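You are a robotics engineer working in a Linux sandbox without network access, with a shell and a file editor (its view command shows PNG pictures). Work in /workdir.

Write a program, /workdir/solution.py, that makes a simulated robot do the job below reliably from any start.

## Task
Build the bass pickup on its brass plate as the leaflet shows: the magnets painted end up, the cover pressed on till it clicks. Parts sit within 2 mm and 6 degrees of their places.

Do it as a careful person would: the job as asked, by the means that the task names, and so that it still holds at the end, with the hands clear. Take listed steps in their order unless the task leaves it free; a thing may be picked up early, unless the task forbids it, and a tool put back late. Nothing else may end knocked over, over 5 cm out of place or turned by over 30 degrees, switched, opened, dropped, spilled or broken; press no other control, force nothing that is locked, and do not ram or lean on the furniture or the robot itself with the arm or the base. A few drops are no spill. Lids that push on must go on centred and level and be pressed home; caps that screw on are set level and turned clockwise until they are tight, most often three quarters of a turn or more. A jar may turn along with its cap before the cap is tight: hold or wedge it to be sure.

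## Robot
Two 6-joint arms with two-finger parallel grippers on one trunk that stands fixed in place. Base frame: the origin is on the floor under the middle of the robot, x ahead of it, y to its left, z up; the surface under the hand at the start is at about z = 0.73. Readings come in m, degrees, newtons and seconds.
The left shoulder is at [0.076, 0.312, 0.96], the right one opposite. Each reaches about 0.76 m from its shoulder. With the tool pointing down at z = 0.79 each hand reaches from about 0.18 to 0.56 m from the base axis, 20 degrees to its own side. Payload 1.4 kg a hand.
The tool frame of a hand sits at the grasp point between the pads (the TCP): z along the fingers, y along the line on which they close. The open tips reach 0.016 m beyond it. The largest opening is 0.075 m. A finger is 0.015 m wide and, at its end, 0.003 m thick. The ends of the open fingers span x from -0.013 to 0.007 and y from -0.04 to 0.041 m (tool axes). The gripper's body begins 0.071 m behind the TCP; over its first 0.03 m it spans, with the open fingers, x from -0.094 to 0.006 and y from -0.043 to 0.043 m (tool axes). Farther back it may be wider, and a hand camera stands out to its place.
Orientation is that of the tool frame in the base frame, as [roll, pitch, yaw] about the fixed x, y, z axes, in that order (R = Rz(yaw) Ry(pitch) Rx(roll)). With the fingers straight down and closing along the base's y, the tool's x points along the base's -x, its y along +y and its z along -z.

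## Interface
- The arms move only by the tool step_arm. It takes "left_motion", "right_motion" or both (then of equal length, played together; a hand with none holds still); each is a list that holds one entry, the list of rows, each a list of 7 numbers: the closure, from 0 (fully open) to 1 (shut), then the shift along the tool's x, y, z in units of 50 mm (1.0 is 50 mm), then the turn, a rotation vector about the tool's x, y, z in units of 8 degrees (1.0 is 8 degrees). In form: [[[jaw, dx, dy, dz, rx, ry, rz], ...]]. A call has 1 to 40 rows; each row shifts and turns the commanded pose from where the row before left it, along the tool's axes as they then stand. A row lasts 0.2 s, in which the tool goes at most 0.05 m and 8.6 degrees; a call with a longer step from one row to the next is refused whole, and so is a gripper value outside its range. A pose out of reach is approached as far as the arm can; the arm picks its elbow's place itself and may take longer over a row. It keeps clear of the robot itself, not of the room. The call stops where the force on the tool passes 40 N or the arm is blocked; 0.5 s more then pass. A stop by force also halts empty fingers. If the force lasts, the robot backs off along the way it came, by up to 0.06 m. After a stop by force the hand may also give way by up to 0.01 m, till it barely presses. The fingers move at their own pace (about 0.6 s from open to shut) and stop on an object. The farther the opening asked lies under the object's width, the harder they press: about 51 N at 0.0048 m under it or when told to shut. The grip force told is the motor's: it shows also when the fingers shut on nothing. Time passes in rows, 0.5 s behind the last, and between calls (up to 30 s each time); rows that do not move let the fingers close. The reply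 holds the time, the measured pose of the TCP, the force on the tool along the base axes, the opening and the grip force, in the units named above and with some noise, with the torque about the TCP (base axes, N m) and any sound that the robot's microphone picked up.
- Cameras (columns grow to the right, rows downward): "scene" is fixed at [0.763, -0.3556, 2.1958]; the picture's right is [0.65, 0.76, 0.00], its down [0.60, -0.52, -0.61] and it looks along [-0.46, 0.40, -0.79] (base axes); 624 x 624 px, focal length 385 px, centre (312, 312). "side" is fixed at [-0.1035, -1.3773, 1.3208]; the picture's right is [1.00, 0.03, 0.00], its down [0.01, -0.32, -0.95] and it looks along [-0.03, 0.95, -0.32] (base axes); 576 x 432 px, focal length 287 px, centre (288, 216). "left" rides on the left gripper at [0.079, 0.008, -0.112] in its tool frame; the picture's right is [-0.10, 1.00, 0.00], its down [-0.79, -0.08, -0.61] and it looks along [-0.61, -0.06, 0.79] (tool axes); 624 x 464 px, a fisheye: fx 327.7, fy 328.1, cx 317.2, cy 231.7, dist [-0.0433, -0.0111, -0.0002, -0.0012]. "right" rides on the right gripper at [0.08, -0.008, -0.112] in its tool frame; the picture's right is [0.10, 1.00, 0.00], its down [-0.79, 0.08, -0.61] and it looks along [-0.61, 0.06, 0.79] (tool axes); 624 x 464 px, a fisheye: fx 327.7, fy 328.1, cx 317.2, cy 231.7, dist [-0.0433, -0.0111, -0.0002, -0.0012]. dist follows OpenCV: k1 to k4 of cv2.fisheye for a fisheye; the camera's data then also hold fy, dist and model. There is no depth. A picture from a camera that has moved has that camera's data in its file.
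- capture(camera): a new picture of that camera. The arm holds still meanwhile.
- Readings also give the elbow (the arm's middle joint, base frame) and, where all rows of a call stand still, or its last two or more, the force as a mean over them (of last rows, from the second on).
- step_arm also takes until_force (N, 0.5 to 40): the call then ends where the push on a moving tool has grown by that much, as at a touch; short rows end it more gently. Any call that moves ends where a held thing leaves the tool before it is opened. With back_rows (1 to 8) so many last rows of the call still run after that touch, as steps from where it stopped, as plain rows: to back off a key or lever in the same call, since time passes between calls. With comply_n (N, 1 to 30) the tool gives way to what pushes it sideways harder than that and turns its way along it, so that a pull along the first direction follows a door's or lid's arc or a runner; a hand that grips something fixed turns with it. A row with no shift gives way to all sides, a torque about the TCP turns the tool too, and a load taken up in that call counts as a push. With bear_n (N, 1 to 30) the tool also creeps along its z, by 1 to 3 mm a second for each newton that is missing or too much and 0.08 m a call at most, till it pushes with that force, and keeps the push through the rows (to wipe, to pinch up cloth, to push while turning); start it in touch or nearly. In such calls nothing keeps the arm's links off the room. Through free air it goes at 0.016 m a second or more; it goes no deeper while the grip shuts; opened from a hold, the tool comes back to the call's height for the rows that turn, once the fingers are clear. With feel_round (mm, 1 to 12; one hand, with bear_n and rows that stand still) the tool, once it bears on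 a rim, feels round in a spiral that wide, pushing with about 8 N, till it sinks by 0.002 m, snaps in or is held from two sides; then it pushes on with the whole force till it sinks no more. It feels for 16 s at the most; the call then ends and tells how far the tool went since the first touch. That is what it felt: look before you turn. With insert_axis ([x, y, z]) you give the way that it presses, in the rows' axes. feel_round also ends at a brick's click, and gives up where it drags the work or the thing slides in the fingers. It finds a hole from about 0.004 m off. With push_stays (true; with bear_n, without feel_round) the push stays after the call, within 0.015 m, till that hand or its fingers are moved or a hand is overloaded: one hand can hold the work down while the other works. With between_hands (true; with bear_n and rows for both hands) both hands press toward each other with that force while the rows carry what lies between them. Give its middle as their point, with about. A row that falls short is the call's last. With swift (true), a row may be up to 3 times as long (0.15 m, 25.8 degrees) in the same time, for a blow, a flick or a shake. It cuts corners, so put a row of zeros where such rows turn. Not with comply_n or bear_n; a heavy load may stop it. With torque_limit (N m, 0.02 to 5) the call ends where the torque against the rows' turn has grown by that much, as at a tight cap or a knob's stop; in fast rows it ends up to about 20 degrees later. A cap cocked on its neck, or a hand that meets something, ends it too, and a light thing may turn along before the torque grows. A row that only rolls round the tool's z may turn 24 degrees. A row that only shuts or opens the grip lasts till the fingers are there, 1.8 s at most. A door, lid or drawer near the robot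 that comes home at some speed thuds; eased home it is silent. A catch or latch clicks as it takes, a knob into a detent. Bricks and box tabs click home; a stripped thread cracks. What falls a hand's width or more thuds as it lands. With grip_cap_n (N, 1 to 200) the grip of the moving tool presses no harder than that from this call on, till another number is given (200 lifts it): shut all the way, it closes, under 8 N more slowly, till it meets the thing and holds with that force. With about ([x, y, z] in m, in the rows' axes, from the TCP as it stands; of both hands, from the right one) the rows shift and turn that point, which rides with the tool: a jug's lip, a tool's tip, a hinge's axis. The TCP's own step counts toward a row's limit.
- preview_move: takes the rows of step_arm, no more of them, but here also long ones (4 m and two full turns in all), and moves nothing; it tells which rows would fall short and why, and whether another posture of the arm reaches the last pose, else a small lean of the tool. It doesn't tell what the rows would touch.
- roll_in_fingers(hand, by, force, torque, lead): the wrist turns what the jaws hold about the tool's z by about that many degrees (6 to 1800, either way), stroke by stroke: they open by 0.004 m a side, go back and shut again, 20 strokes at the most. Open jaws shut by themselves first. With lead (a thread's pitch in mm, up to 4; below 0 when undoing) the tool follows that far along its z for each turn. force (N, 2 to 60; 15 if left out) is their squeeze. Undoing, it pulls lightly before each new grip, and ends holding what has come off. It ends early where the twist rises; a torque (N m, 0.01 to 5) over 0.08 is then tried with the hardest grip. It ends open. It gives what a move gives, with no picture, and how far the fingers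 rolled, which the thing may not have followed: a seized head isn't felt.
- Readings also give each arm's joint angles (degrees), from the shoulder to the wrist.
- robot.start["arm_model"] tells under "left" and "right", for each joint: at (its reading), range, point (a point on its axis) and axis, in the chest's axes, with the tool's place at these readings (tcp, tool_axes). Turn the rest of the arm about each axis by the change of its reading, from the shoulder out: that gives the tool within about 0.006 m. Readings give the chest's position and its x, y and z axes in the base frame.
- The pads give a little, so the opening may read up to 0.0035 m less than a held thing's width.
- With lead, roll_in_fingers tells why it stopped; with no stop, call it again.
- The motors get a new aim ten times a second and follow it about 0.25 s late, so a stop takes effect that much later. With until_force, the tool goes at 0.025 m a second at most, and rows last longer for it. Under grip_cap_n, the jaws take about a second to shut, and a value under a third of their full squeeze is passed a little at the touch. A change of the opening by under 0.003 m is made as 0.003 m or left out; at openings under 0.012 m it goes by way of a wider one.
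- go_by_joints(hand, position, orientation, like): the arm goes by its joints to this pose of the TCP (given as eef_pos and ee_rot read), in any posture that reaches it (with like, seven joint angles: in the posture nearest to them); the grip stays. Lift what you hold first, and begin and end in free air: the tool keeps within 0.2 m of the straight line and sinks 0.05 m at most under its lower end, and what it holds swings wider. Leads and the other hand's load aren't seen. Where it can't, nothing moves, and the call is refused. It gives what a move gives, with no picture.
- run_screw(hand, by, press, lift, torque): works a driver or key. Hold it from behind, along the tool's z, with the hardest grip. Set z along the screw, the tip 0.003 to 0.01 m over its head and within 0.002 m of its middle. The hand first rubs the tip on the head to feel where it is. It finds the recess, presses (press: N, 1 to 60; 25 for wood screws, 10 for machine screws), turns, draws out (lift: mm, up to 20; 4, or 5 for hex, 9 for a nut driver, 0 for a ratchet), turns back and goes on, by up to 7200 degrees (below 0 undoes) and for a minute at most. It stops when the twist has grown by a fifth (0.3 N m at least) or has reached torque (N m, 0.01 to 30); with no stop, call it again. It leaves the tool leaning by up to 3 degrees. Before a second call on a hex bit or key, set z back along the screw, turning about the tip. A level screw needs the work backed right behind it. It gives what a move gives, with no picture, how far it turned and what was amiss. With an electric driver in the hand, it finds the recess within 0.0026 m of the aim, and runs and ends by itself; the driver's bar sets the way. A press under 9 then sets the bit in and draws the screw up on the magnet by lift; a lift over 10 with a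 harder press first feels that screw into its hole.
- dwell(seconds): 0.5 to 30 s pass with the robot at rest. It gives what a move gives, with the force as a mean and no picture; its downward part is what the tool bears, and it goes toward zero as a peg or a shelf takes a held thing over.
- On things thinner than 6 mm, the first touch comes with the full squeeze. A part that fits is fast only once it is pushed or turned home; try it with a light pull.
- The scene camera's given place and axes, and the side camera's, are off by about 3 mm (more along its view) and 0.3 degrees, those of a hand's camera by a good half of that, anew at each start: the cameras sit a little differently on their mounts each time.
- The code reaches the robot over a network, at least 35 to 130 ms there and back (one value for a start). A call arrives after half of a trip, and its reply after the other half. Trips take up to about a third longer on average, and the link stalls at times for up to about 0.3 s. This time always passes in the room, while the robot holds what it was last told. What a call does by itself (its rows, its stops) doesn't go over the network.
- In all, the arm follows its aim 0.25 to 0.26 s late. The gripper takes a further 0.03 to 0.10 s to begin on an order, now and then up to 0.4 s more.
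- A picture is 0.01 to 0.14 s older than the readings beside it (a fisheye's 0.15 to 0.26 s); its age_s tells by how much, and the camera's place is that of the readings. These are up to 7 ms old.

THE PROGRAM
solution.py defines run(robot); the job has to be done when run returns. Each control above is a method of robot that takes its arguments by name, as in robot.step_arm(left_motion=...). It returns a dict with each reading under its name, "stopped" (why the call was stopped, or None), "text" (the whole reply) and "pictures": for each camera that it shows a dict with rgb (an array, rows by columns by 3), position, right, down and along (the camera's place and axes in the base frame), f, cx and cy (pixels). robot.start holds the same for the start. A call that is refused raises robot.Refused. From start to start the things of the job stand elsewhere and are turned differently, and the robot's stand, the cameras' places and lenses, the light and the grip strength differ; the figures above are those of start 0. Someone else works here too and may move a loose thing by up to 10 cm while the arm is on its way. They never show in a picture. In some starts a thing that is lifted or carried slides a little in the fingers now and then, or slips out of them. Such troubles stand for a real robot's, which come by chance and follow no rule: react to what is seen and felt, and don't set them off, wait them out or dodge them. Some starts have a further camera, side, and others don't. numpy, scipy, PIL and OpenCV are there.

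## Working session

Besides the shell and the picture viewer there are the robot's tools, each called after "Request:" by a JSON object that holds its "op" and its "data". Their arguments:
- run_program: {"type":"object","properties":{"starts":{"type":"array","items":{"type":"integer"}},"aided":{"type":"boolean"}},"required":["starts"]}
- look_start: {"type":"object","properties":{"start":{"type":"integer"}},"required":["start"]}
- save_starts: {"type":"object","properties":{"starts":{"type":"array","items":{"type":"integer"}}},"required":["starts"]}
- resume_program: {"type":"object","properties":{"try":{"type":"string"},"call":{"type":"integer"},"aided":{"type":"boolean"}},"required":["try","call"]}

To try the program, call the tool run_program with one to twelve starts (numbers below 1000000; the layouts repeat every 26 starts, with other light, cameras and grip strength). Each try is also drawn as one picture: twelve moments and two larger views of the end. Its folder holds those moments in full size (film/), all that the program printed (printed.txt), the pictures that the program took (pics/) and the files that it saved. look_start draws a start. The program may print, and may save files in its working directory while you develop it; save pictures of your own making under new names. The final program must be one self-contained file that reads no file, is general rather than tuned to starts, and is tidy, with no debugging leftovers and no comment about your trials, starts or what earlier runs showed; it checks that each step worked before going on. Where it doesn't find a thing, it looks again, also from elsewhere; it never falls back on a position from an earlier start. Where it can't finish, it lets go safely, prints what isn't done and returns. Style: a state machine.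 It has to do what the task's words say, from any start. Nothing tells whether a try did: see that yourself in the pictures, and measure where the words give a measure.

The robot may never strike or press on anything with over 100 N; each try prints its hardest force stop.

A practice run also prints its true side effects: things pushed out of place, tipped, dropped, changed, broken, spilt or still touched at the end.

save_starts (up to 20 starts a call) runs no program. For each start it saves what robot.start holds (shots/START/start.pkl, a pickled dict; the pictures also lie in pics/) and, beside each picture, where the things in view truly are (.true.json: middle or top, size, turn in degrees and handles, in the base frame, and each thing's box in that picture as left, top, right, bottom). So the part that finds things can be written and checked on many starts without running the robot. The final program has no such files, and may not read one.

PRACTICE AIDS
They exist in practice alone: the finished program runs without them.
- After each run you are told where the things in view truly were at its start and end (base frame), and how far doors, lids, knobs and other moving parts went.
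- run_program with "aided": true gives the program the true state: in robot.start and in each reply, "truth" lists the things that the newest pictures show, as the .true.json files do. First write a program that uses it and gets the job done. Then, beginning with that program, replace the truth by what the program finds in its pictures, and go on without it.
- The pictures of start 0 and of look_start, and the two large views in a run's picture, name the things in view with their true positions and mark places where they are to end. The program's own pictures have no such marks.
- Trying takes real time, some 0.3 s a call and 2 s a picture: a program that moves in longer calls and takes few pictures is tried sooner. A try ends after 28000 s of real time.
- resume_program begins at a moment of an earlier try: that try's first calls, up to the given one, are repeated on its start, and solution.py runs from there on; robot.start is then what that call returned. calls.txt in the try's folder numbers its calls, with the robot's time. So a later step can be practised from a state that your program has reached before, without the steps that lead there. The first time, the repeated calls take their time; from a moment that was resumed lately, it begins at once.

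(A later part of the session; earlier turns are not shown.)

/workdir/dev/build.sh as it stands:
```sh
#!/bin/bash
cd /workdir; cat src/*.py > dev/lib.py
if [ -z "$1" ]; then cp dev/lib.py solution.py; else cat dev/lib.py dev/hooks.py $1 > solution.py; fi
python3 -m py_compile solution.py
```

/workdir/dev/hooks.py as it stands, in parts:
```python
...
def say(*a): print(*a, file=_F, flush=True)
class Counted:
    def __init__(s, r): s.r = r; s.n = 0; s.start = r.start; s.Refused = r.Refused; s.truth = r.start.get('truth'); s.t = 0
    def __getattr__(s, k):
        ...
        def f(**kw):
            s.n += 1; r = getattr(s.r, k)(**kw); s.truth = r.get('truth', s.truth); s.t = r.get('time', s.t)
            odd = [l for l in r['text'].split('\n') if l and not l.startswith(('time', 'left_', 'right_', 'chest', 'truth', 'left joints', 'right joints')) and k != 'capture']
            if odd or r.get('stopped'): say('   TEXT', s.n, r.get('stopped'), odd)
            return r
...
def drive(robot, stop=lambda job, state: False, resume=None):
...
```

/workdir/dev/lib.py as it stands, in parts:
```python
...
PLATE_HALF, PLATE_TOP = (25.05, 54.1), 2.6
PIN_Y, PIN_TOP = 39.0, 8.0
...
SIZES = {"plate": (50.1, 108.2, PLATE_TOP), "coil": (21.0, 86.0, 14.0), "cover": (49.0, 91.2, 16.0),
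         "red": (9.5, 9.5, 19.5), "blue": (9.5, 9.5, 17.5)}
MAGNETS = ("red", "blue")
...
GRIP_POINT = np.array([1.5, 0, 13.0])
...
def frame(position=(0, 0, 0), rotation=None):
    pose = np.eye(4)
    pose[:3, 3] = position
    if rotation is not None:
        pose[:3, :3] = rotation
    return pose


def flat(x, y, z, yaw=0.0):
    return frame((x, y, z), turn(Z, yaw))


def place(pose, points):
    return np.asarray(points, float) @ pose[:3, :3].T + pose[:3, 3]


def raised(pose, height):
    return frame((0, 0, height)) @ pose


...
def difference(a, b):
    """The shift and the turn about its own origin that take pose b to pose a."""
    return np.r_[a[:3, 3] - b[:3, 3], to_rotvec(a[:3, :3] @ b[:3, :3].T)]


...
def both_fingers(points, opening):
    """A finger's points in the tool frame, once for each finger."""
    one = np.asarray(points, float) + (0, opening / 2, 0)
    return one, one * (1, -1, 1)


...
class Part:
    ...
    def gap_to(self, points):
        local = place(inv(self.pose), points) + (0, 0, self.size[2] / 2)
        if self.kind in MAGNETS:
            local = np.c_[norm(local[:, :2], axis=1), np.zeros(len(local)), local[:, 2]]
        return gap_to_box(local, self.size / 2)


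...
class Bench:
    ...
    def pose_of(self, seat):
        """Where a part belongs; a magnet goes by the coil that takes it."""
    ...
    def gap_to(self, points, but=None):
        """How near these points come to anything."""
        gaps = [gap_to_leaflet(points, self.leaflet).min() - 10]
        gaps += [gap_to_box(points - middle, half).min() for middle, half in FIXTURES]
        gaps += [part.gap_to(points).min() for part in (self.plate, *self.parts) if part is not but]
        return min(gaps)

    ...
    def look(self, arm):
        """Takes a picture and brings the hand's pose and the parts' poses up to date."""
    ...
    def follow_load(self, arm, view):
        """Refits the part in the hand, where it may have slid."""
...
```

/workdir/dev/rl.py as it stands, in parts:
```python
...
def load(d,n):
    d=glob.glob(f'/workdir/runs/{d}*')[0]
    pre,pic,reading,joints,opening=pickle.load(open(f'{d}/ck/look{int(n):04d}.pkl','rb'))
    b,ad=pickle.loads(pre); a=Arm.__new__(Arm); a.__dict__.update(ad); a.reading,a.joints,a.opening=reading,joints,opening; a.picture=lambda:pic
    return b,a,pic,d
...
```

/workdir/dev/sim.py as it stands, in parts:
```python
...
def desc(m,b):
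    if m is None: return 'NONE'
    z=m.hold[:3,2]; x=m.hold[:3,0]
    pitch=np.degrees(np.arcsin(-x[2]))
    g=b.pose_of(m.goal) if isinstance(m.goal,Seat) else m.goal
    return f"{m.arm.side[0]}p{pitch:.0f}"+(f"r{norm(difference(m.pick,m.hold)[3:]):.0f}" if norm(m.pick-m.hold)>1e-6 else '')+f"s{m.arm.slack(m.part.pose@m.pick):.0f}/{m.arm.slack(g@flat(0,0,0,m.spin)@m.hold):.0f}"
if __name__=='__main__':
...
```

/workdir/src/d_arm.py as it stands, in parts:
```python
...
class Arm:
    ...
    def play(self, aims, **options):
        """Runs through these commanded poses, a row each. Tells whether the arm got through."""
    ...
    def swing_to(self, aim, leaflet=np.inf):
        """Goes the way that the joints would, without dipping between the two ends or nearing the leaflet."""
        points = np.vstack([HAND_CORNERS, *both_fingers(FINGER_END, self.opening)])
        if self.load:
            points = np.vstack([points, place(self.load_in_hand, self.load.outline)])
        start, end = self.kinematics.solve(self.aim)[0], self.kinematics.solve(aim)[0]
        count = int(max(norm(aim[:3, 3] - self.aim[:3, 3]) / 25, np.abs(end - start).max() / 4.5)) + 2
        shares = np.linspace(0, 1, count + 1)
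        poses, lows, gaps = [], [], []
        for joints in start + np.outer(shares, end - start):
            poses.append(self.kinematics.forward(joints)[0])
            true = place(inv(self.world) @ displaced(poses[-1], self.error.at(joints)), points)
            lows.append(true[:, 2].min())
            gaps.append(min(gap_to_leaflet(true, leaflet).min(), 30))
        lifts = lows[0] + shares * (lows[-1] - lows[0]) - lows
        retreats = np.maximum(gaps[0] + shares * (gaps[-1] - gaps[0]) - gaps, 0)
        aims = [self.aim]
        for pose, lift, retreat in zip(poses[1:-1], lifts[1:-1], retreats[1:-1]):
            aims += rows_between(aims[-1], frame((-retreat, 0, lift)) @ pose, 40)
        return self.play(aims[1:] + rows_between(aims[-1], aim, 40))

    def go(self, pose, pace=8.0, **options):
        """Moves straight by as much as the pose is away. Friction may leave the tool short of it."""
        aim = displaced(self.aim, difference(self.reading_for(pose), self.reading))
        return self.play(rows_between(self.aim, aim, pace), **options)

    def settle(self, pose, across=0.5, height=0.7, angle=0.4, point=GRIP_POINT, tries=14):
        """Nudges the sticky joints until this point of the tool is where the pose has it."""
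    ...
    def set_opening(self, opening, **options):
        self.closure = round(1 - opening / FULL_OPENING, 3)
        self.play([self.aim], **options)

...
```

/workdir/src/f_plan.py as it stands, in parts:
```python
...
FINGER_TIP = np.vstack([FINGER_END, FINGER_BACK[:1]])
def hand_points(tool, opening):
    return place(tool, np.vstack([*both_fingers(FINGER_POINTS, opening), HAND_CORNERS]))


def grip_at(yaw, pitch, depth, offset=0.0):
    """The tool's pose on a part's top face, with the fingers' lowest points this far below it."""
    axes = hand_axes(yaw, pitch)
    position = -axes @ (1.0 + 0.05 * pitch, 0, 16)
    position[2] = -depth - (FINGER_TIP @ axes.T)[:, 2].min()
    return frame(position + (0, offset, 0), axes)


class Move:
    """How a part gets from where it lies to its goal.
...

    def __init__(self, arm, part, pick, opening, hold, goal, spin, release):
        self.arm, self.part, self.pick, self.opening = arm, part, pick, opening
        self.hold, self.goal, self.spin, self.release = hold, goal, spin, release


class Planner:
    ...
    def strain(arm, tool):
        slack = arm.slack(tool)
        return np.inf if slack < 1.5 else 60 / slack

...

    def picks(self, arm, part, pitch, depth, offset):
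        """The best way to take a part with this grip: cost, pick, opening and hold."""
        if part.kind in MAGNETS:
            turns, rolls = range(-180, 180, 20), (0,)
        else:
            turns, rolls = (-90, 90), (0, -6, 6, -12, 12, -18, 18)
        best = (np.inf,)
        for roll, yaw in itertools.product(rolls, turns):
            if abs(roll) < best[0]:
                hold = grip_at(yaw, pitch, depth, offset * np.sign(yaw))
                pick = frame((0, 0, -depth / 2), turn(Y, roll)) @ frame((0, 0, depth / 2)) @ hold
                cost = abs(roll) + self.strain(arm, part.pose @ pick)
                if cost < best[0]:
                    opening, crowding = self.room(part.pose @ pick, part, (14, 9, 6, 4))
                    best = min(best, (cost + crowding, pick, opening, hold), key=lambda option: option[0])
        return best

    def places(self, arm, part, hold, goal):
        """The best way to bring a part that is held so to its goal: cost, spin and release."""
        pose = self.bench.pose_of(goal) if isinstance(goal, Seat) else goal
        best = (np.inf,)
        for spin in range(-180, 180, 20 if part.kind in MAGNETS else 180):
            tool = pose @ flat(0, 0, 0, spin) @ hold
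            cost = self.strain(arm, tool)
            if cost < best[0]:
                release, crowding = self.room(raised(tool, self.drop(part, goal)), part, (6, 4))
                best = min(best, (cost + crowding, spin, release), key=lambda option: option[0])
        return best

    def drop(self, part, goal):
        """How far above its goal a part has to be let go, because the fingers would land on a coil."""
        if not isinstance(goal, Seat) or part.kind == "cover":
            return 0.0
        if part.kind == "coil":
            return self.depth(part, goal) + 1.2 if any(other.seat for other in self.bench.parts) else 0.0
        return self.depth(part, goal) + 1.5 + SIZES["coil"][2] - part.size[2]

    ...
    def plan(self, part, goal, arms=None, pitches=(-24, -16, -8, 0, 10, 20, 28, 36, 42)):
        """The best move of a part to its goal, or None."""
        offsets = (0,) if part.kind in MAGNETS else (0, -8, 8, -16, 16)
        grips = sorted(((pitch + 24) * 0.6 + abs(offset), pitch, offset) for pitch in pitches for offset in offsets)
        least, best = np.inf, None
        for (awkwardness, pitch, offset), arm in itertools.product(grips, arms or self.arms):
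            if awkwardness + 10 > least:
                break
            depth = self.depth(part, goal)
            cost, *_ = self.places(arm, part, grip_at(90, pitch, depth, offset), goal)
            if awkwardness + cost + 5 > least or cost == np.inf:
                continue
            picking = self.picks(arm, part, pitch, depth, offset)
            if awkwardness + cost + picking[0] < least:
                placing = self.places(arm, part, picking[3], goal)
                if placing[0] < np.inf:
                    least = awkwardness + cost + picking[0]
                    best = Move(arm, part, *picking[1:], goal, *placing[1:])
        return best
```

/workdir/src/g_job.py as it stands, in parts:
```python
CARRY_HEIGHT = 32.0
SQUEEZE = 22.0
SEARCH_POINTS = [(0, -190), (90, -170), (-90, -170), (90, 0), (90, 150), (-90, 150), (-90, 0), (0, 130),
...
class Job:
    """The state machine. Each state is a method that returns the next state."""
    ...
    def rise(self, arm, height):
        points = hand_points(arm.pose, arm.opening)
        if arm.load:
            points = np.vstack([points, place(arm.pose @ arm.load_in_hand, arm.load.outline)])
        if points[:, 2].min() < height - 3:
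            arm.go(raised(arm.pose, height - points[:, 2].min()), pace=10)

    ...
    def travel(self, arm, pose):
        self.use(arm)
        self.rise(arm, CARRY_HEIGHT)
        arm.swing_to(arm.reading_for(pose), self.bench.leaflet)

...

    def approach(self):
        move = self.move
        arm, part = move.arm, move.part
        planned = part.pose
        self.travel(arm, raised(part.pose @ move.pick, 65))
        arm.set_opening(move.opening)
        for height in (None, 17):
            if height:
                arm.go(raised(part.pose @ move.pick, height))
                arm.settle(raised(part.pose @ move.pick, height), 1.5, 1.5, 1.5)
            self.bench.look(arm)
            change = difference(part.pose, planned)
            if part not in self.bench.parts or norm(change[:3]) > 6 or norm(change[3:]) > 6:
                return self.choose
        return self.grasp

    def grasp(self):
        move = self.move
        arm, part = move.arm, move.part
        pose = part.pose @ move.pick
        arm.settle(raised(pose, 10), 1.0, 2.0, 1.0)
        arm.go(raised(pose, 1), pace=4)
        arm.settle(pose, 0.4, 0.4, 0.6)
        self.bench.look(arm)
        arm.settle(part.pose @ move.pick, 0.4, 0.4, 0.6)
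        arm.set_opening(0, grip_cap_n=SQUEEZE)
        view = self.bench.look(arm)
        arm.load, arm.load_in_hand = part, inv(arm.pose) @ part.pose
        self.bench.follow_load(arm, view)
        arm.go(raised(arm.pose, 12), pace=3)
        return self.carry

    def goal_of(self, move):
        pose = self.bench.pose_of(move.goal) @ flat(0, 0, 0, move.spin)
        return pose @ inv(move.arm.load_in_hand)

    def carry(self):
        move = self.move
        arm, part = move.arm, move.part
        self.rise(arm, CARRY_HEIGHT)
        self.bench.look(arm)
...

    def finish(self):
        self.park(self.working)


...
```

View /tmp/p.png

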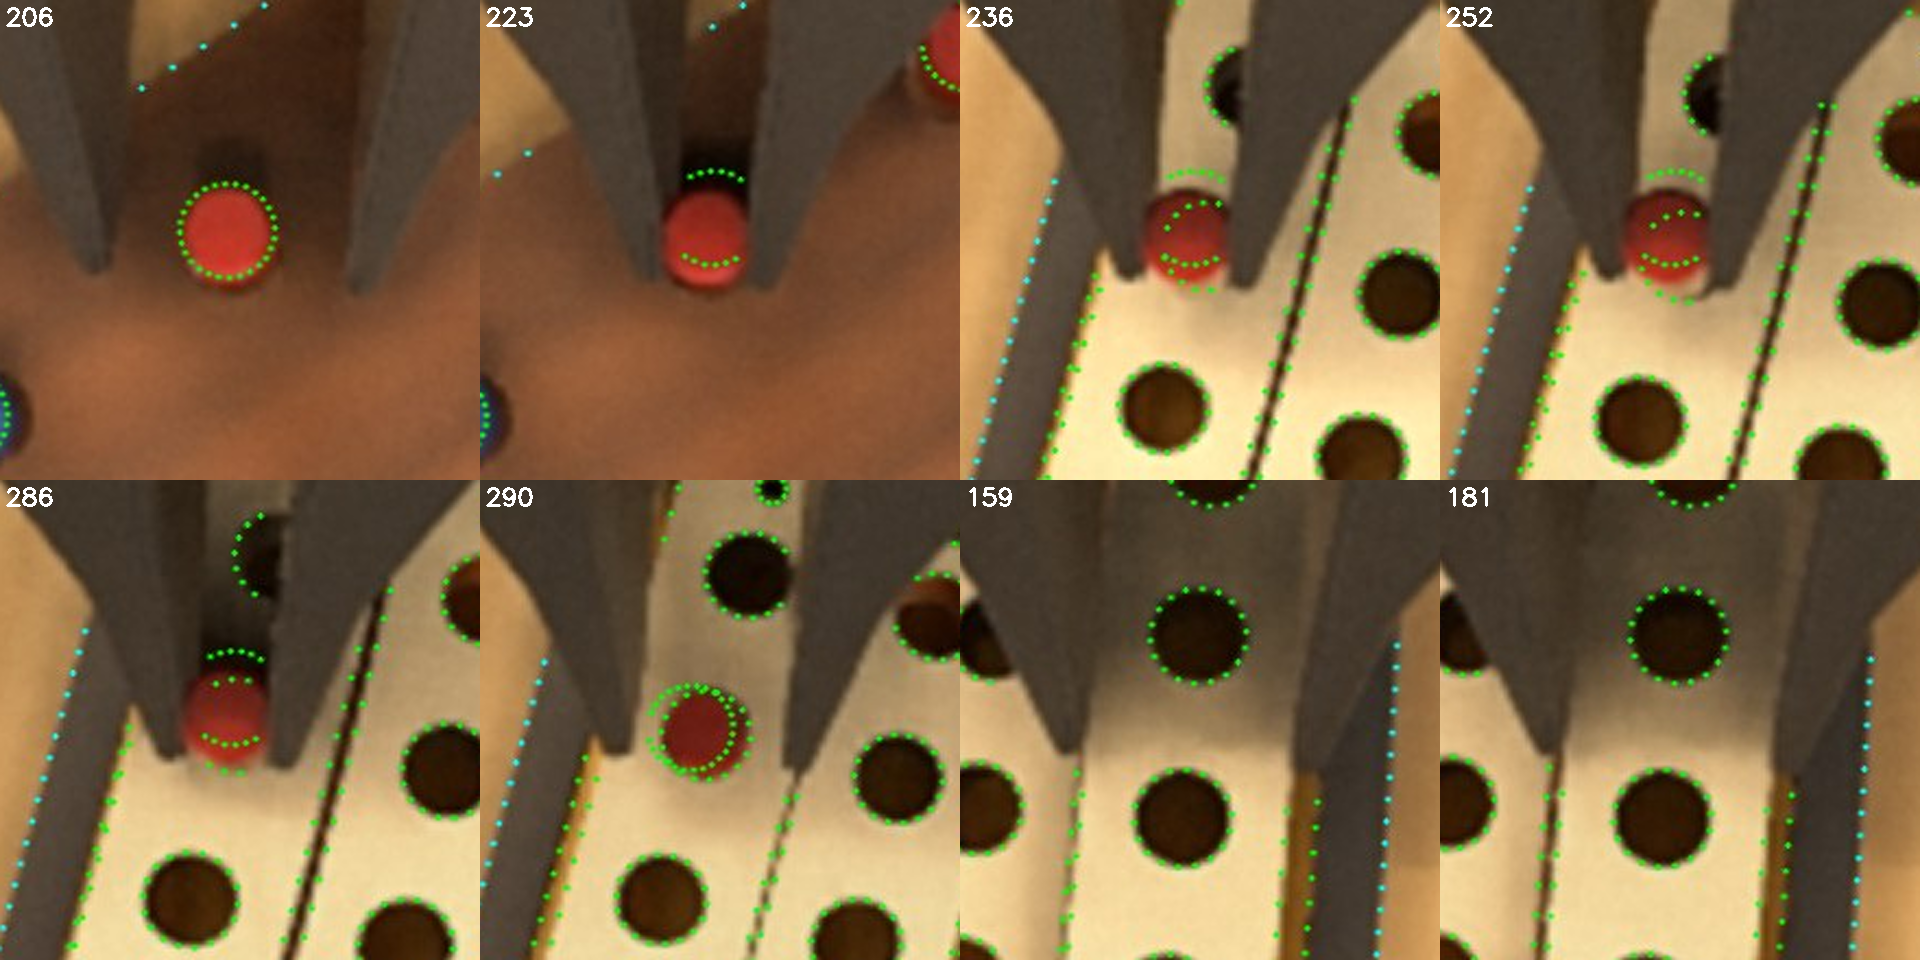

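```bash
cd /workdir && python3 - <<'E'
import re
p='src/g_job.py'; s=open(p).read()
a=s.index('    def approach(self):'); b=s.index('    def finish(self):')
s=s[:a]+'''    def approach(self):
        move = self.move
        arm, part = move.arm, move.part
        planned = part.pose
        self.travel(arm, raised(part.pose @ move.pick, 55))
        arm.set_opening(move.opening)
        for height in (None, 17):
            if height:
                arm.go(raised(part.pose @ move.pick, height))
            self.bench.look(arm)
            change = difference(part.pose, planned)
            if part not in self.bench.parts or norm(change[:3]) > 6 or norm(change[3:]) > 6:
                return self.choose
        return self.grasp

    def grasp(self):
        move = self.move
        arm, part = move.arm, move.part
        arm.settle(raised(part.pose @ move.pick, 12), 1.2, 2.5, 1.0, tries=3)
        arm.go(part.pose @ move.pick, pace=4)
        for _ in range(4):
            arm.settle(part.pose @ move.pick, 0.8, 0.6, 0.8, tries=4)
            arm.set_opening(0, grip_cap_n=SQUEEZES[part.kind])
            view = self.bench.look(arm)
            miss = difference(arm.pose @ frame(GRIP_POINT), part.pose @ move.pick @ frame(GRIP_POINT))
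            if abs(miss[2]) < (0.9 if move.depth < 5 else 2) and norm(miss[:2]) < 2.5:
                break
            arm.set_opening(move.opening)
        arm.load, arm.load_in_hand = part, inv(arm.pose) @ part.pose
        self.bench.follow_load(arm, view)
        arm.go(raised(arm.pose, 12), pace=3)
        return self.carry

    def goal_of(self, move):
        pose = self.bench.pose_of(move.goal) @ flat(0, 0, 0, move.spin)
        return pose @ inv(move.arm.load_in_hand)

    def carry(self):
        move = self.move
        arm, part = move.arm, move.part
        self.rise(arm, CARRY_HEIGHT)
        self.bench.look(arm)
        self.travel(arm, raised(self.goal_of(move), CARRY_HEIGHT))
        self.bench.look(arm)
        return self.insert

    def height_over_goal(self):
        move = self.move
        return (move.arm.pose @ move.arm.load_in_hand)[2, 3] - self.bench.pose_of(move.goal)[2, 3]

    def line_up(self, height, aside=(0, 0)):
        move = self.move
        arm = move.arm
        foot = place(arm.load_in_hand, (0, 0, -move.part.size[2]))
        arm.go(frame((*aside, height + 3.5)) @ self.goal_of(move), pace=6)
        arm.settle(frame((*aside, height + 3)) @ self.goal_of(move), 1.2, 1.5, 0.8, foot, tries=3)
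        self.bench.look(arm)
        arm.settle(frame((*aside, height + 1.5)) @ self.goal_of(move), 0.45, 1.0, 0.4, foot, tries=5)

    def insert(self):
        move = self.move
        arm, part = move.arm, move.part
        entry = PIN_TOP - PLATE_TOP if part.kind == "coil" else SIZES["coil"][2]
        for attempt in range(5):
            if move.depth < 5:
                self.line_up(SIZES["coil"][2] + 1, (0.08 * move.goal.on_plate[0, 3], 0))
                arm.go(raised(arm.pose, entry + 4 - self.height_over_goal()), pace=3)
            self.line_up(entry, self.aside(attempt))
            depth = arm.load.pose[2, 3] - place(arm.pose, np.vstack(both_fingers(FINGER_TIP, arm.opening)))[:, 2].min()
            end = self.planner.drop(part, move.goal) - 1.5
            arm.go(raised(arm.pose, end - self.height_over_goal()), pace=2)
            self.bench.look(arm)
            if not self.is_in(entry, end):
                self.seek(attempt)
                self.bench.look(arm)
            if self.is_in(entry, end):
                return self.release
            arm.go(raised(arm.pose, 12), pace=4)
        return None

    def aside(self, attempt):
        return 0, 0

    def is_in(self, entry, end):
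        return self.height_over_goal() < (entry + end) / 2 + 0.4

    def seek(self, attempt):
        arm = self.move.arm
        down = (inv(arm.pose)[:3, :3] @ -Z).round(3).tolist()
        arm.play([arm.aim] * 2, bear_n=5, feel_round=3, insert_axis=down)

    def release(self):
        move = self.move
        arm, part = move.arm, move.part
        arm.set_opening(move.release)
        arm.load = None
        part.pose = self.bench.pose_of(move.goal)
        arm.go(raised(arm.pose, 22), pace=5)
        self.bench.look(arm)
        part.seat = move.goal
        return self.press if part.kind == "cover" else self.choose

    def press(self):
        cover = self.move.part
        arm, pose = self.planner.press(cover)
        self.travel(arm, raised(pose, 30))
        arm.set_opening(0, grip_cap_n=10)
        self.bench.look(arm)
        arm.go(raised(pose, 8))
        self.bench.look(arm)
        arm.settle(raised(pose, 3), 0.8, 1.5, 1, tries=4)
        arm.go(raised(pose, -3), pace=2)
        down = (inv(arm.pose)[:3, :3] @ -Z).round(3).tolist()
        for force in (10, 20, 30):
            arm.play([arm.aim] * 15, bear_n=force, insert_axis=down)
            self.bench.look(arm)
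        arm.go(raised(arm.pose, 30))
        self.bench.look(arm)
        return self.finish

'''+s[b:]
s=s.replace('SQUEEZE = 22.0','SQUEEZES = {"coil": 30, "cover": 22, "red": 40, "blue": 40}')
open(p,'w').write(s)

p='src/f_plan.py'; s=open(p).read()
s=s.replace('''    def __init__(self, arm, part, pick, opening, hold, goal, spin, release):
        self.arm, self.part, self.pick, self.opening = arm, part, pick, opening
''','''    def __init__(self, arm, part, depth, pick, opening, hold, goal, spin, release):
        self.arm, self.part, self.depth, self.pick, self.opening = arm, part, depth, pick, opening
''')
s=s.replace('Move(arm, part, *picking[1:]','Move(arm, part, depth, *picking[1:]')
s=s.replace('''            cost = self.strain(arm, tool)
            if cost < best[0]:
                release''','''            cost = self.strain(arm, tool) + abs(spin) / 60 * (part.kind in MAGNETS)
            if cost < best[0]:
                release''')
s=s.replace('''    def picks(self''','''    def press(self, cover):
        """A hand and a pose with its shut fingertips on the middle of the cover."""
        options = []
        for arm, pitch, yaw in itertools.product(self.arms, (-16, 0, 10, 20, 28, 36), range(-120, 121, 30)):
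            tool = cover.pose @ grip_at(yaw, pitch, 0)
            if self.bench.gap_to(hand_points(tool, 0), but=cover) > 1:
                options.append((abs(pitch) / 3 + self.strain(arm, tool), len(options), arm, tool))
        return min(options)[2:]

    def picks(self''')
open(p,'w').write(s)
p='src/d_arm.py'; s=open(p).read()
s=s.replace("norm(aim[:3, 3] - self.aim[:3, 3]) / 25, np.abs(end - start).max() / 4.5","norm(aim[:3, 3] - self.aim[:3, 3]) / 30, np.abs(end - start).max() / 6")
open(p,'w').write(s)
p='dev/hooks.py'; s=open(p).read()
s=s.replace("'right joints')) and","'right joints')) and 'allow a turn' not in l and")
open(p,'w').write(s)
E
cat > dev/r3.py <<'E'
_rng = np.random.default_rng(int(_time.time() * 1000) % 100000)
def _aside(self, attempt):
    if self.move.part.kind not in MAGNETS or attempt: return 0, 0
    r = _rng.choice([0, 0, 1, 1.5, 2, 2.5, 3]); a = _rng.uniform(0, 7)
    return r * np.cos(a), r * np.sin(a)
Job.aside = _aside
def off(self):
    m = self.move; p = m.arm.pose @ m.arm.load_in_hand
    g = self.bench.pose_of(m.goal) @ flat(0, 0, 0, m.spin)
    foot = frame((0, 0, -m.part.size[2]))
    return difference(p @ foot, g @ foot)
_line = Job.line_up
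def _line2(self, height, aside=(0, 0)):
    _line(self, height, aside); self.bench.look(self.move.arm)
    say('  LINED', self.move.part.kind, 'h', height, 'aside', np.array(aside), 'off', off(self))
Job.line_up = _line2
_in = Job.is_in
def _in2(self, entry, end):
    r = _in(self, entry, end); say('  IN', r, self.move.part.kind, 'off', off(self), 'F', self.move.arm.force); return r
Job.is_in = _in2
_seek = Job.seek
def _seek2(self, attempt):
    arm = self.move.arm; t = arm.robot.t
    if _rng.random() < 0.5:
        _seek(self, attempt); say('  SEEK feel', '%.1f' % (arm.robot.t - t))
    else:
        base = arm.aim; aims = []
        for i in range(1, 33):
            r = 0.8 + i / 32 * 3.7; a = i * np.pi / 4
            aims.append(frame((r * np.cos(a), r * np.sin(a), -min(i, 2))) @ base)
        arm.play(aims + [base]); say('  SEEK spiral', '%.1f' % (arm.robot.t - t))
Job.seek = _seek2
def run(robot):
    job = drive(robot)
    print('seated', sum(p.seat is not None for p in job.bench.parts), 't %.0f' % job.arms[0].robot.t)
E
dev/build.sh dev/r3.py && sed -i 's/return f"{m.arm.side\[0\]}p{pitch:.0f}"/return f"{m.arm.side[0]}p{pitch:.0f}y{m.spin}"/' dev/sim.py && python3 dev/sim.py 9 0
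```

```text
9 (500, -100) rp-24y-180s11/16 rp-24y0s29/16 rp-24y-20s15/20 rp-24y-140s8/15 rp-24y0s15/28 lp28y-20s32/17 rp-24y140s22/24 rp-24y-20s10/17 rp-24y0s11/29 rp-24y-140s6/19 rp-24y0s38/16 12s
0 (550, -50) rp36y0s27/12 rp-24y-180s31/11 rp-24y-20s5/13 rp36y0s17/28 rp36y0s17/34 lp28y0s27/13 rp-24y0s8/4 lp28y0s35/10 lp36y-20s29/18 lp-24y-140s9/2 rp28y0s38/11 27s
```

Request:
{"op": "run_program", "data": {"starts": [9,0,1,4,11,6], "aided": true}}

```text
start 9: the program ran to its end; ended at 350 s after 268 calls; force stops 0; side effects: wj coil1 is still touched; picture: runs/012_start9/film.png
truly, at the start (base frame, m): wound coil middle [0.586, -0.285, 0.746], turned -61.0 degrees; wound coil middle [0.51, -0.235, 0.746], turned -95.0 degrees; blue pole magnet middle [0.524, 0.047, 0.748], turned -90.0 degrees; red pole magnet middle [0.524, 0.079, 0.749], turned -90.0 degrees; red pole magnet middle [0.476, 0.015, 0.749], turned -90.0 degrees; blue pole magnet middle [0.476, 0.079, 0.748], turned -90.0 degrees; red pole magnet middle [0.524, -0.017, 0.749], turned -90.0 degrees; red pole magnet middle [0.476, 0.047, 0.749], turned -90.0 degrees; blue pole magnet middle [0.476, -0.017, 0.748], turned -90.0 degrees; black pickup cover middle [0.448, -0.235, 0.747], turned -87.0 degrees; brass pickup plate middle [0.5, -0.1, 0.743], turned -90.0 degrees; pickup kit board middle [0.5, -0.1, 0.738], turned -90.0 degrees; yellow band t-shirt middle [0.605, 0.364, 0.765], its own corners (two of the hem, then the upper outer ends) [[0.6, 0.283, 0.732], [0.582, 0.359, 0.731], [0.703, 0.38, 0.731], [0.532, 0.303, 0.733]], the middle of its top edge [0.658, 0.456, 0.732], 17% lying open
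truly, at the end (base frame, m): wound coil middle [0.49, -0.099, 0.761], turned 90.0 degrees; wound coil middle [0.513, -0.101, 0.749], turned -90.0 degrees; blue pole magnet middle [0.525, 0.045, 0.748], turned -90.0 degrees; red pole magnet middle [0.524, 0.077, 0.749], turned -90.0 degrees; red pole magnet middle [0.477, 0.013, 0.749], turned -90.0 degrees; blue pole magnet middle [0.477, 0.077, 0.748], turned -90.0 degrees; blue pole magnet middle [0.525, 0.013, 0.748], turned -90.0 degrees; red pole magnet middle [0.525, -0.019, 0.749], turned -90.0 degrees; red pole magnet middle [0.477, 0.045, 0.749], turned -90.0 degrees; blue pole magnet middle [0.477, -0.019, 0.748], turned -90.0 degrees; black pickup cover middle [0.449, -0.237, 0.747], turned -87.0 degrees; brass pickup plate middle [0.501, -0.101, 0.743], turned -90.0 degrees; pickup kit board middle [0.501, -0.102, 0.738], turned -90.0 degrees; pickup leaflet middle [0.783, -0.081, 0.863], turned -98.0 degrees; yellow band t-shirt middle [0.605, 0.364, 0.765], its own corners (two of the hem, then the upper outer ends) [[0.6, 0.283, 0.732], [0.582, 0.359, 0.731], [0.703, 0.38, 0.731], [0.532, 0.303, 0.733]], the middle of its top edge [0.658, 0.456, 0.732], 17% lying open; red scrap dish middle [0.505, -0.148, 0.39], turned -90.0 degrees
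seated 1 t 350

start 0: the program ran to its end; ended at 62 s after 52 calls; force stops 0; side effects: none; picture: runs/012_start0/film.png
truly, at the start (base frame, m): wound coil middle [0.458, 0.086, 0.746], turned -101.0 degrees; wound coil middle [0.461, -0.276, 0.744], turned -76.0 degrees; blue pole magnet middle [0.574, 0.097, 0.748], turned -90.0 degrees; red pole magnet middle [0.574, 0.129, 0.749], turned -90.0 degrees; red pole magnet middle [0.526, 0.065, 0.749], turned -90.0 degrees; blue pole magnet middle [0.526, 0.129, 0.748], turned -90.0 degrees; blue pole magnet middle [0.574, 0.065, 0.748], turned -90.0 degrees; red pole magnet middle [0.574, 0.033, 0.749], turned -90.0 degrees; red pole magnet middle [0.526, 0.097, 0.749], turned -90.0 degrees; blue pole magnet middle [0.526, 0.033, 0.748], turned -90.0 degrees; black pickup cover middle [0.542, -0.277, 0.744], turned 177.0 degrees; brass pickup plate middle [0.55, -0.05, 0.743], turned -90.0 degrees; pickup kit board middle [0.55, -0.05, 0.738], turned -90.0 degrees; yellow band t-shirt middle [0.655, 0.414, 0.765], its own corners (two of the hem, then the upper outer ends) [[0.65, 0.333, 0.732], [0.632, 0.409, 0.731], [0.753, 0.43, 0.731], [0.582, 0.353, 0.733]], the middle of its top edge [0.708, 0.506, 0.732], 17% lying open
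truly, at the end (base frame, m): wound coil middle [0.562, -0.05, 0.749], turned -90.0 degrees; wound coil middle [0.461, -0.276, 0.744], turned -76.0 degrees; blue pole magnet middle [0.574, 0.097, 0.748], turned -90.0 degrees; red pole magnet middle [0.574, 0.129, 0.749], turned -90.0 degrees; red pole magnet middle [0.526, 0.065, 0.749], turned -90.0 degrees; blue pole magnet middle [0.526, 0.129, 0.748], turned -90.0 degrees; blue pole magnet middle [0.574, 0.065, 0.748], turned -90.0 degrees; red pole magnet middle [0.574, 0.033, 0.749], turned -90.0 degrees; red pole magnet middle [0.526, 0.097, 0.749], turned -90.0 degrees; blue pole magnet middle [0.526, 0.033, 0.748], turned -90.0 degrees; black pickup cover middle [0.542, -0.277, 0.744], turned 177.0 degrees; brass pickup plate middle [0.55, -0.05, 0.743], turned -90.0 degrees; pickup kit board middle [0.55, -0.05, 0.738], turned -90.0 degrees; pickup leaflet middle [0.834, 0.029, 0.863], turned -92.0 degrees; yellow band t-shirt middle [0.655, 0.414, 0.765], its own corners (two of the hem, then the upper outer ends) [[0.65, 0.333, 0.732], [0.632, 0.409, 0.731], [0.753, 0.43, 0.731], [0.582, 0.353, 0.733]], the middle of its top edge [0.708, 0.506, 0.732], 17% lying open; orange cloth middle [0.719, -0.464, 0.749], its own corners [[0.625, -0.498, 0.731], [0.696, -0.543, 0.731], [0.746, -0.429, 0.753], [0.67, -0.437, 0.731]], 22% lying open
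seated 1 t 62

start 1: the program ran to its end; ended at 86 s after 65 calls; force stops 0; side effects: none; picture: runs/012_start1/film.png
truly, at the start (base frame, m): wound coil middle [0.604, -0.11, 0.744], turned -164.0 degrees; wound coil middle [0.483, -0.239, 0.737], turned 26.0 degrees; blue pole magnet middle [0.524, 0.147, 0.748], turned -90.0 degrees; red pole magnet middle [0.524, 0.179, 0.749], turned -90.0 degrees; red pole magnet middle [0.476, 0.115, 0.749], turned -90.0 degrees; blue pole magnet middle [0.476, 0.179, 0.748], turned -90.0 degrees; blue pole magnet middle [0.524, 0.115, 0.748], turned -90.0 degrees; red pole magnet middle [0.524, 0.083, 0.749], turned -90.0 degrees; red pole magnet middle [0.476, 0.147, 0.749], turned -90.0 degrees; blue pole magnet middle [0.476, 0.083, 0.748], turned -90.0 degrees; black pickup cover middle [0.488, -0.121, 0.747], turned -64.0 degrees; pickup kit board middle [0.5, 0.0, 0.738], turned -90.0 degrees; brass pickup plate middle [0.5, 0.0, 0.743], turned -90.0 degrees; yellow band t-shirt middle [0.605, 0.464, 0.765], its own corners (two of the hem, then the upper outer ends) [[0.6, 0.383, 0.732], [0.582, 0.459, 0.731], [0.703, 0.48, 0.731], [0.532, 0.403, 0.733]], the middle of its top edge [0.658, 0.556, 0.732], 17% lying open
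truly, at the end (base frame, m): wound coil middle [0.604, -0.11, 0.744], turned -164.0 degrees; wound coil middle [0.512, 0.0, 0.749], turned 90.0 degrees; blue pole magnet middle [0.524, 0.147, 0.748], turned -90.0 degrees; red pole magnet middle [0.524, 0.179, 0.749], turned -90.0 degrees; red pole magnet middle [0.476, 0.115, 0.749], turned -90.0 degrees; blue pole magnet middle [0.476, 0.179, 0.748], turned -90.0 degrees; blue pole magnet middle [0.524, 0.115, 0.748], turned -90.0 degrees; red pole magnet middle [0.524, 0.083, 0.749], turned -90.0 degrees; red pole magnet middle [0.476, 0.147, 0.749], turned -90.0 degrees; blue pole magnet middle [0.476, 0.083, 0.748], turned -90.0 degrees; black pickup cover middle [0.488, -0.121, 0.747], turned -64.0 degrees; brass pickup plate middle [0.5, 0.0, 0.743], turned -90.0 degrees; pickup kit board middle [0.5, 0.0, 0.738], turned -90.0 degrees; pickup leaflet middle [0.799, 0.041, 0.863], turned -86.0 degrees; yellow band t-shirt middle [0.605, 0.464, 0.765], its own corners (two of the hem, then the upper outer ends) [[0.6, 0.383, 0.732], [0.582, 0.459, 0.731], [0.703, 0.48, 0.731], [0.532, 0.403, 0.733]], the middle of its top edge [0.658, 0.556, 0.732], 17% lying open; red scrap dish middle [0.505, -0.048, 0.39], turned -90.0 degrees
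seated 1 t 86

start 4: the program ran to its end; ended at 243 s after 145 calls; force stops 0; side effects: none; picture: runs/012_start4/film.png
truly, at the start (base frame, m): wound coil middle [0.39, 0.149, 0.743], turned -54.0 degrees; wound coil middle [0.447, -0.171, 0.743], turned 163.0 degrees; blue pole magnet middle [0.524, 0.197, 0.748], turned -90.0 degrees; red pole magnet middle [0.524, 0.229, 0.749], turned -90.0 degrees; red pole magnet middle [0.476, 0.165, 0.749], turned -90.0 degrees; blue pole magnet middle [0.476, 0.229, 0.748], turned -90.0 degrees; blue pole magnet middle [0.524, 0.165, 0.748], turned -90.0 degrees; red pole magnet middle [0.524, 0.133, 0.749], turned -90.0 degrees; red pole magnet middle [0.476, 0.197, 0.749], turned -90.0 degrees; black pickup cover middle [0.448, -0.085, 0.747], turned -87.0 degrees; brass pickup plate middle [0.5, 0.05, 0.743], turned -90.0 degrees; pickup kit board middle [0.5, 0.05, 0.738], turned -90.0 degrees; yellow band t-shirt middle [0.605, 0.514, 0.765], its own corners (two of the hem, then the upper outer ends) [[0.601, 0.433, 0.732], [0.582, 0.509, 0.731], [0.703, 0.53, 0.731], [0.532, 0.453, 0.733]], the middle of its top edge [0.658, 0.606, 0.732], 17% lying open
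truly, at the end (base frame, m): wound coil middle [0.388, 0.148, 0.743], turned -56.0 degrees; wound coil middle [0.502, 0.046, 0.753], turned -92.0 degrees; blue pole magnet middle [0.522, 0.195, 0.748], turned -90.0 degrees; red pole magnet middle [0.522, 0.227, 0.749], turned -90.0 degrees; red pole magnet middle [0.474, 0.163, 0.749], turned -90.0 degrees; blue pole magnet middle [0.474, 0.227, 0.748], turned -90.0 degrees; blue pole magnet middle [0.521, 0.163, 0.748], turned -90.0 degrees; red pole magnet middle [0.521, 0.131, 0.749], turned -90.0 degrees; red pole magnet middle [0.474, 0.195, 0.749], turned -90.0 degrees; blue pole magnet middle [0.473, 0.131, 0.748], turned -90.0 degrees; black pickup cover middle [0.444, -0.086, 0.747], turned -87.0 degrees; yellow band t-shirt middle [0.605, 0.514, 0.765], its own corners (two of the hem, then the upper outer ends) [[0.601, 0.433, 0.732], [0.582, 0.509, 0.731], [0.703, 0.53, 0.731], [0.532, 0.453, 0.733]], the middle of its top edge [0.658, 0.606, 0.732], 17% lying open; pickup kit board middle [0.497, 0.048, 0.738], turned -90.0 degrees; brass pickup plate middle [0.496, 0.048, 0.743], turned -90.0 degrees; pickup leaflet middle [0.78, -0.017, 0.863], turned -87.0 degrees; orange pick tin middle [0.45, -0.41, 0.552], turned -95.0 degrees
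seated 0 t 243

start 11: the program ran to its end; ended at 632 s after 473 calls; force stops 0; side effects: wj pole6 is still touched; picture: runs/012_start11/film.png
truly, at the start (base frame, m): wound coil middle [0.449, 0.131, 0.744], turned -108.0 degrees; wound coil middle [0.588, -0.166, 0.746], turned 70.0 degrees; blue pole magnet middle [0.526, 0.179, 0.748], turned -90.0 degrees; red pole magnet middle [0.526, 0.147, 0.749], turned -90.0 degrees; black pickup cover middle [0.482, -0.197, 0.747], turned 105.0 degrees; brass pickup plate middle [0.55, 0.0, 0.743], turned -90.0 degrees; pickup kit board middle [0.55, 0.0, 0.738], turned -90.0 degrees
truly, at the end (base frame, m): wound coil middle [0.542, -0.001, 0.749], turned -90.0 degrees; wound coil middle [0.564, -0.001, 0.749], turned 90.0 degrees; blue pole magnet middle [0.577, 0.147, 0.748], turned -90.0 degrees; red pole magnet middle [0.577, 0.179, 0.749], turned -90.0 degrees; red pole magnet middle [0.564, -0.01, 0.752], turned -97.0 degrees; blue pole magnet middle [0.529, 0.179, 0.748], turned -90.0 degrees; blue pole magnet middle [0.577, 0.115, 0.748], turned -90.0 degrees; red pole magnet middle [0.537, -0.008, 0.767], turned 133.0 degrees; blue pole magnet middle [0.529, 0.083, 0.748], turned -90.0 degrees; black pickup cover middle [0.486, -0.197, 0.747], turned 105.0 degrees; brass pickup plate middle [0.553, 0.0, 0.743], turned -90.0 degrees; pickup kit board middle [0.553, 0.0, 0.738], turned -90.0 degrees; pickup leaflet middle [0.83, 0.095, 0.863], turned -82.0 degrees; care case middle [0.845, -0.11, 0.546], turned -90.0 degrees; orange pick tin middle [0.5, -0.46, 0.552], turned -95.0 degrees
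seated 4 t 632

start 6: the program ran to its end; ended at 675 s after 481 calls; force stops 0; side effects: wj pole4 is still touched; picture: runs/012_start6/film.png
truly, at the start (base frame, m): wound coil middle [0.627, 0.047, 0.746], turned 138.0 degrees; wound coil middle [0.56, -0.085, 0.746], turned -95.0 degrees; blue pole magnet middle [0.574, 0.197, 0.748], turned -90.0 degrees; red pole magnet middle [0.574, 0.229, 0.749], turned -90.0 degrees; red pole magnet middle [0.526, 0.165, 0.749], turned -90.0 degrees; blue pole magnet middle [0.526, 0.229, 0.748], turned -90.0 degrees; blue pole magnet middle [0.574, 0.165, 0.748], turned -90.0 degrees; red pole magnet middle [0.574, 0.133, 0.749], turned -90.0 degrees; red pole magnet middle [0.526, 0.197, 0.749], turned -90.0 degrees; blue pole magnet middle [0.526, 0.133, 0.748], turned -90.0 degrees; black pickup cover middle [0.445, -0.169, 0.743], turned -75.0 degrees; brass pickup plate middle [0.55, 0.05, 0.743], turned -90.0 degrees; pickup kit board middle [0.55, 0.05, 0.738], turned -90.0 degrees
truly, at the end (base frame, m): wound coil middle [0.511, 0.067, 0.749], turned 70.0 degrees; wound coil middle [0.549, 0.053, 0.749], turned -87.0 degrees; blue pole magnet middle [0.554, 0.2, 0.748], turned -87.0 degrees; red pole magnet middle [0.515, 0.076, 0.752], turned -101.0 degrees; red pole magnet middle [0.55, 0.043, 0.752], turned 54.0 degrees; blue pole magnet middle [0.532, 0.08, 0.764], turned 90.0 degrees; blue pole magnet middle [0.555, 0.169, 0.748], turned -87.0 degrees; red pole magnet middle [0.508, 0.058, 0.752], turned -120.0 degrees; red pole magnet middle [0.549, 0.062, 0.752], turned 125.0 degrees; blue pole magnet middle [0.486, 0.103, 0.748], turned 115.0 degrees; black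 pickup cover middle [0.443, -0.169, 0.743], turned -72.0 degrees; pickup kit board middle [0.538, 0.052, 0.738], turned -87.0 degrees; brass pickup plate middle [0.537, 0.052, 0.743], turned -87.0 degrees; pickup leaflet middle [0.839, 0.055, 0.863], turned -92.0 degrees; yellow band t-shirt middle [0.655, 0.514, 0.765], its own corners (two of the hem, then the upper outer ends) [[0.651, 0.433, 0.732], [0.632, 0.509, 0.731], [0.753, 0.53, 0.731], [0.582, 0.453, 0.733]], the middle of its top edge [0.708, 0.606, 0.732], 17% lying open; order board middle [0.545, -0.41, 0.539], turned -90.0 degrees
seated 7 t 675
```

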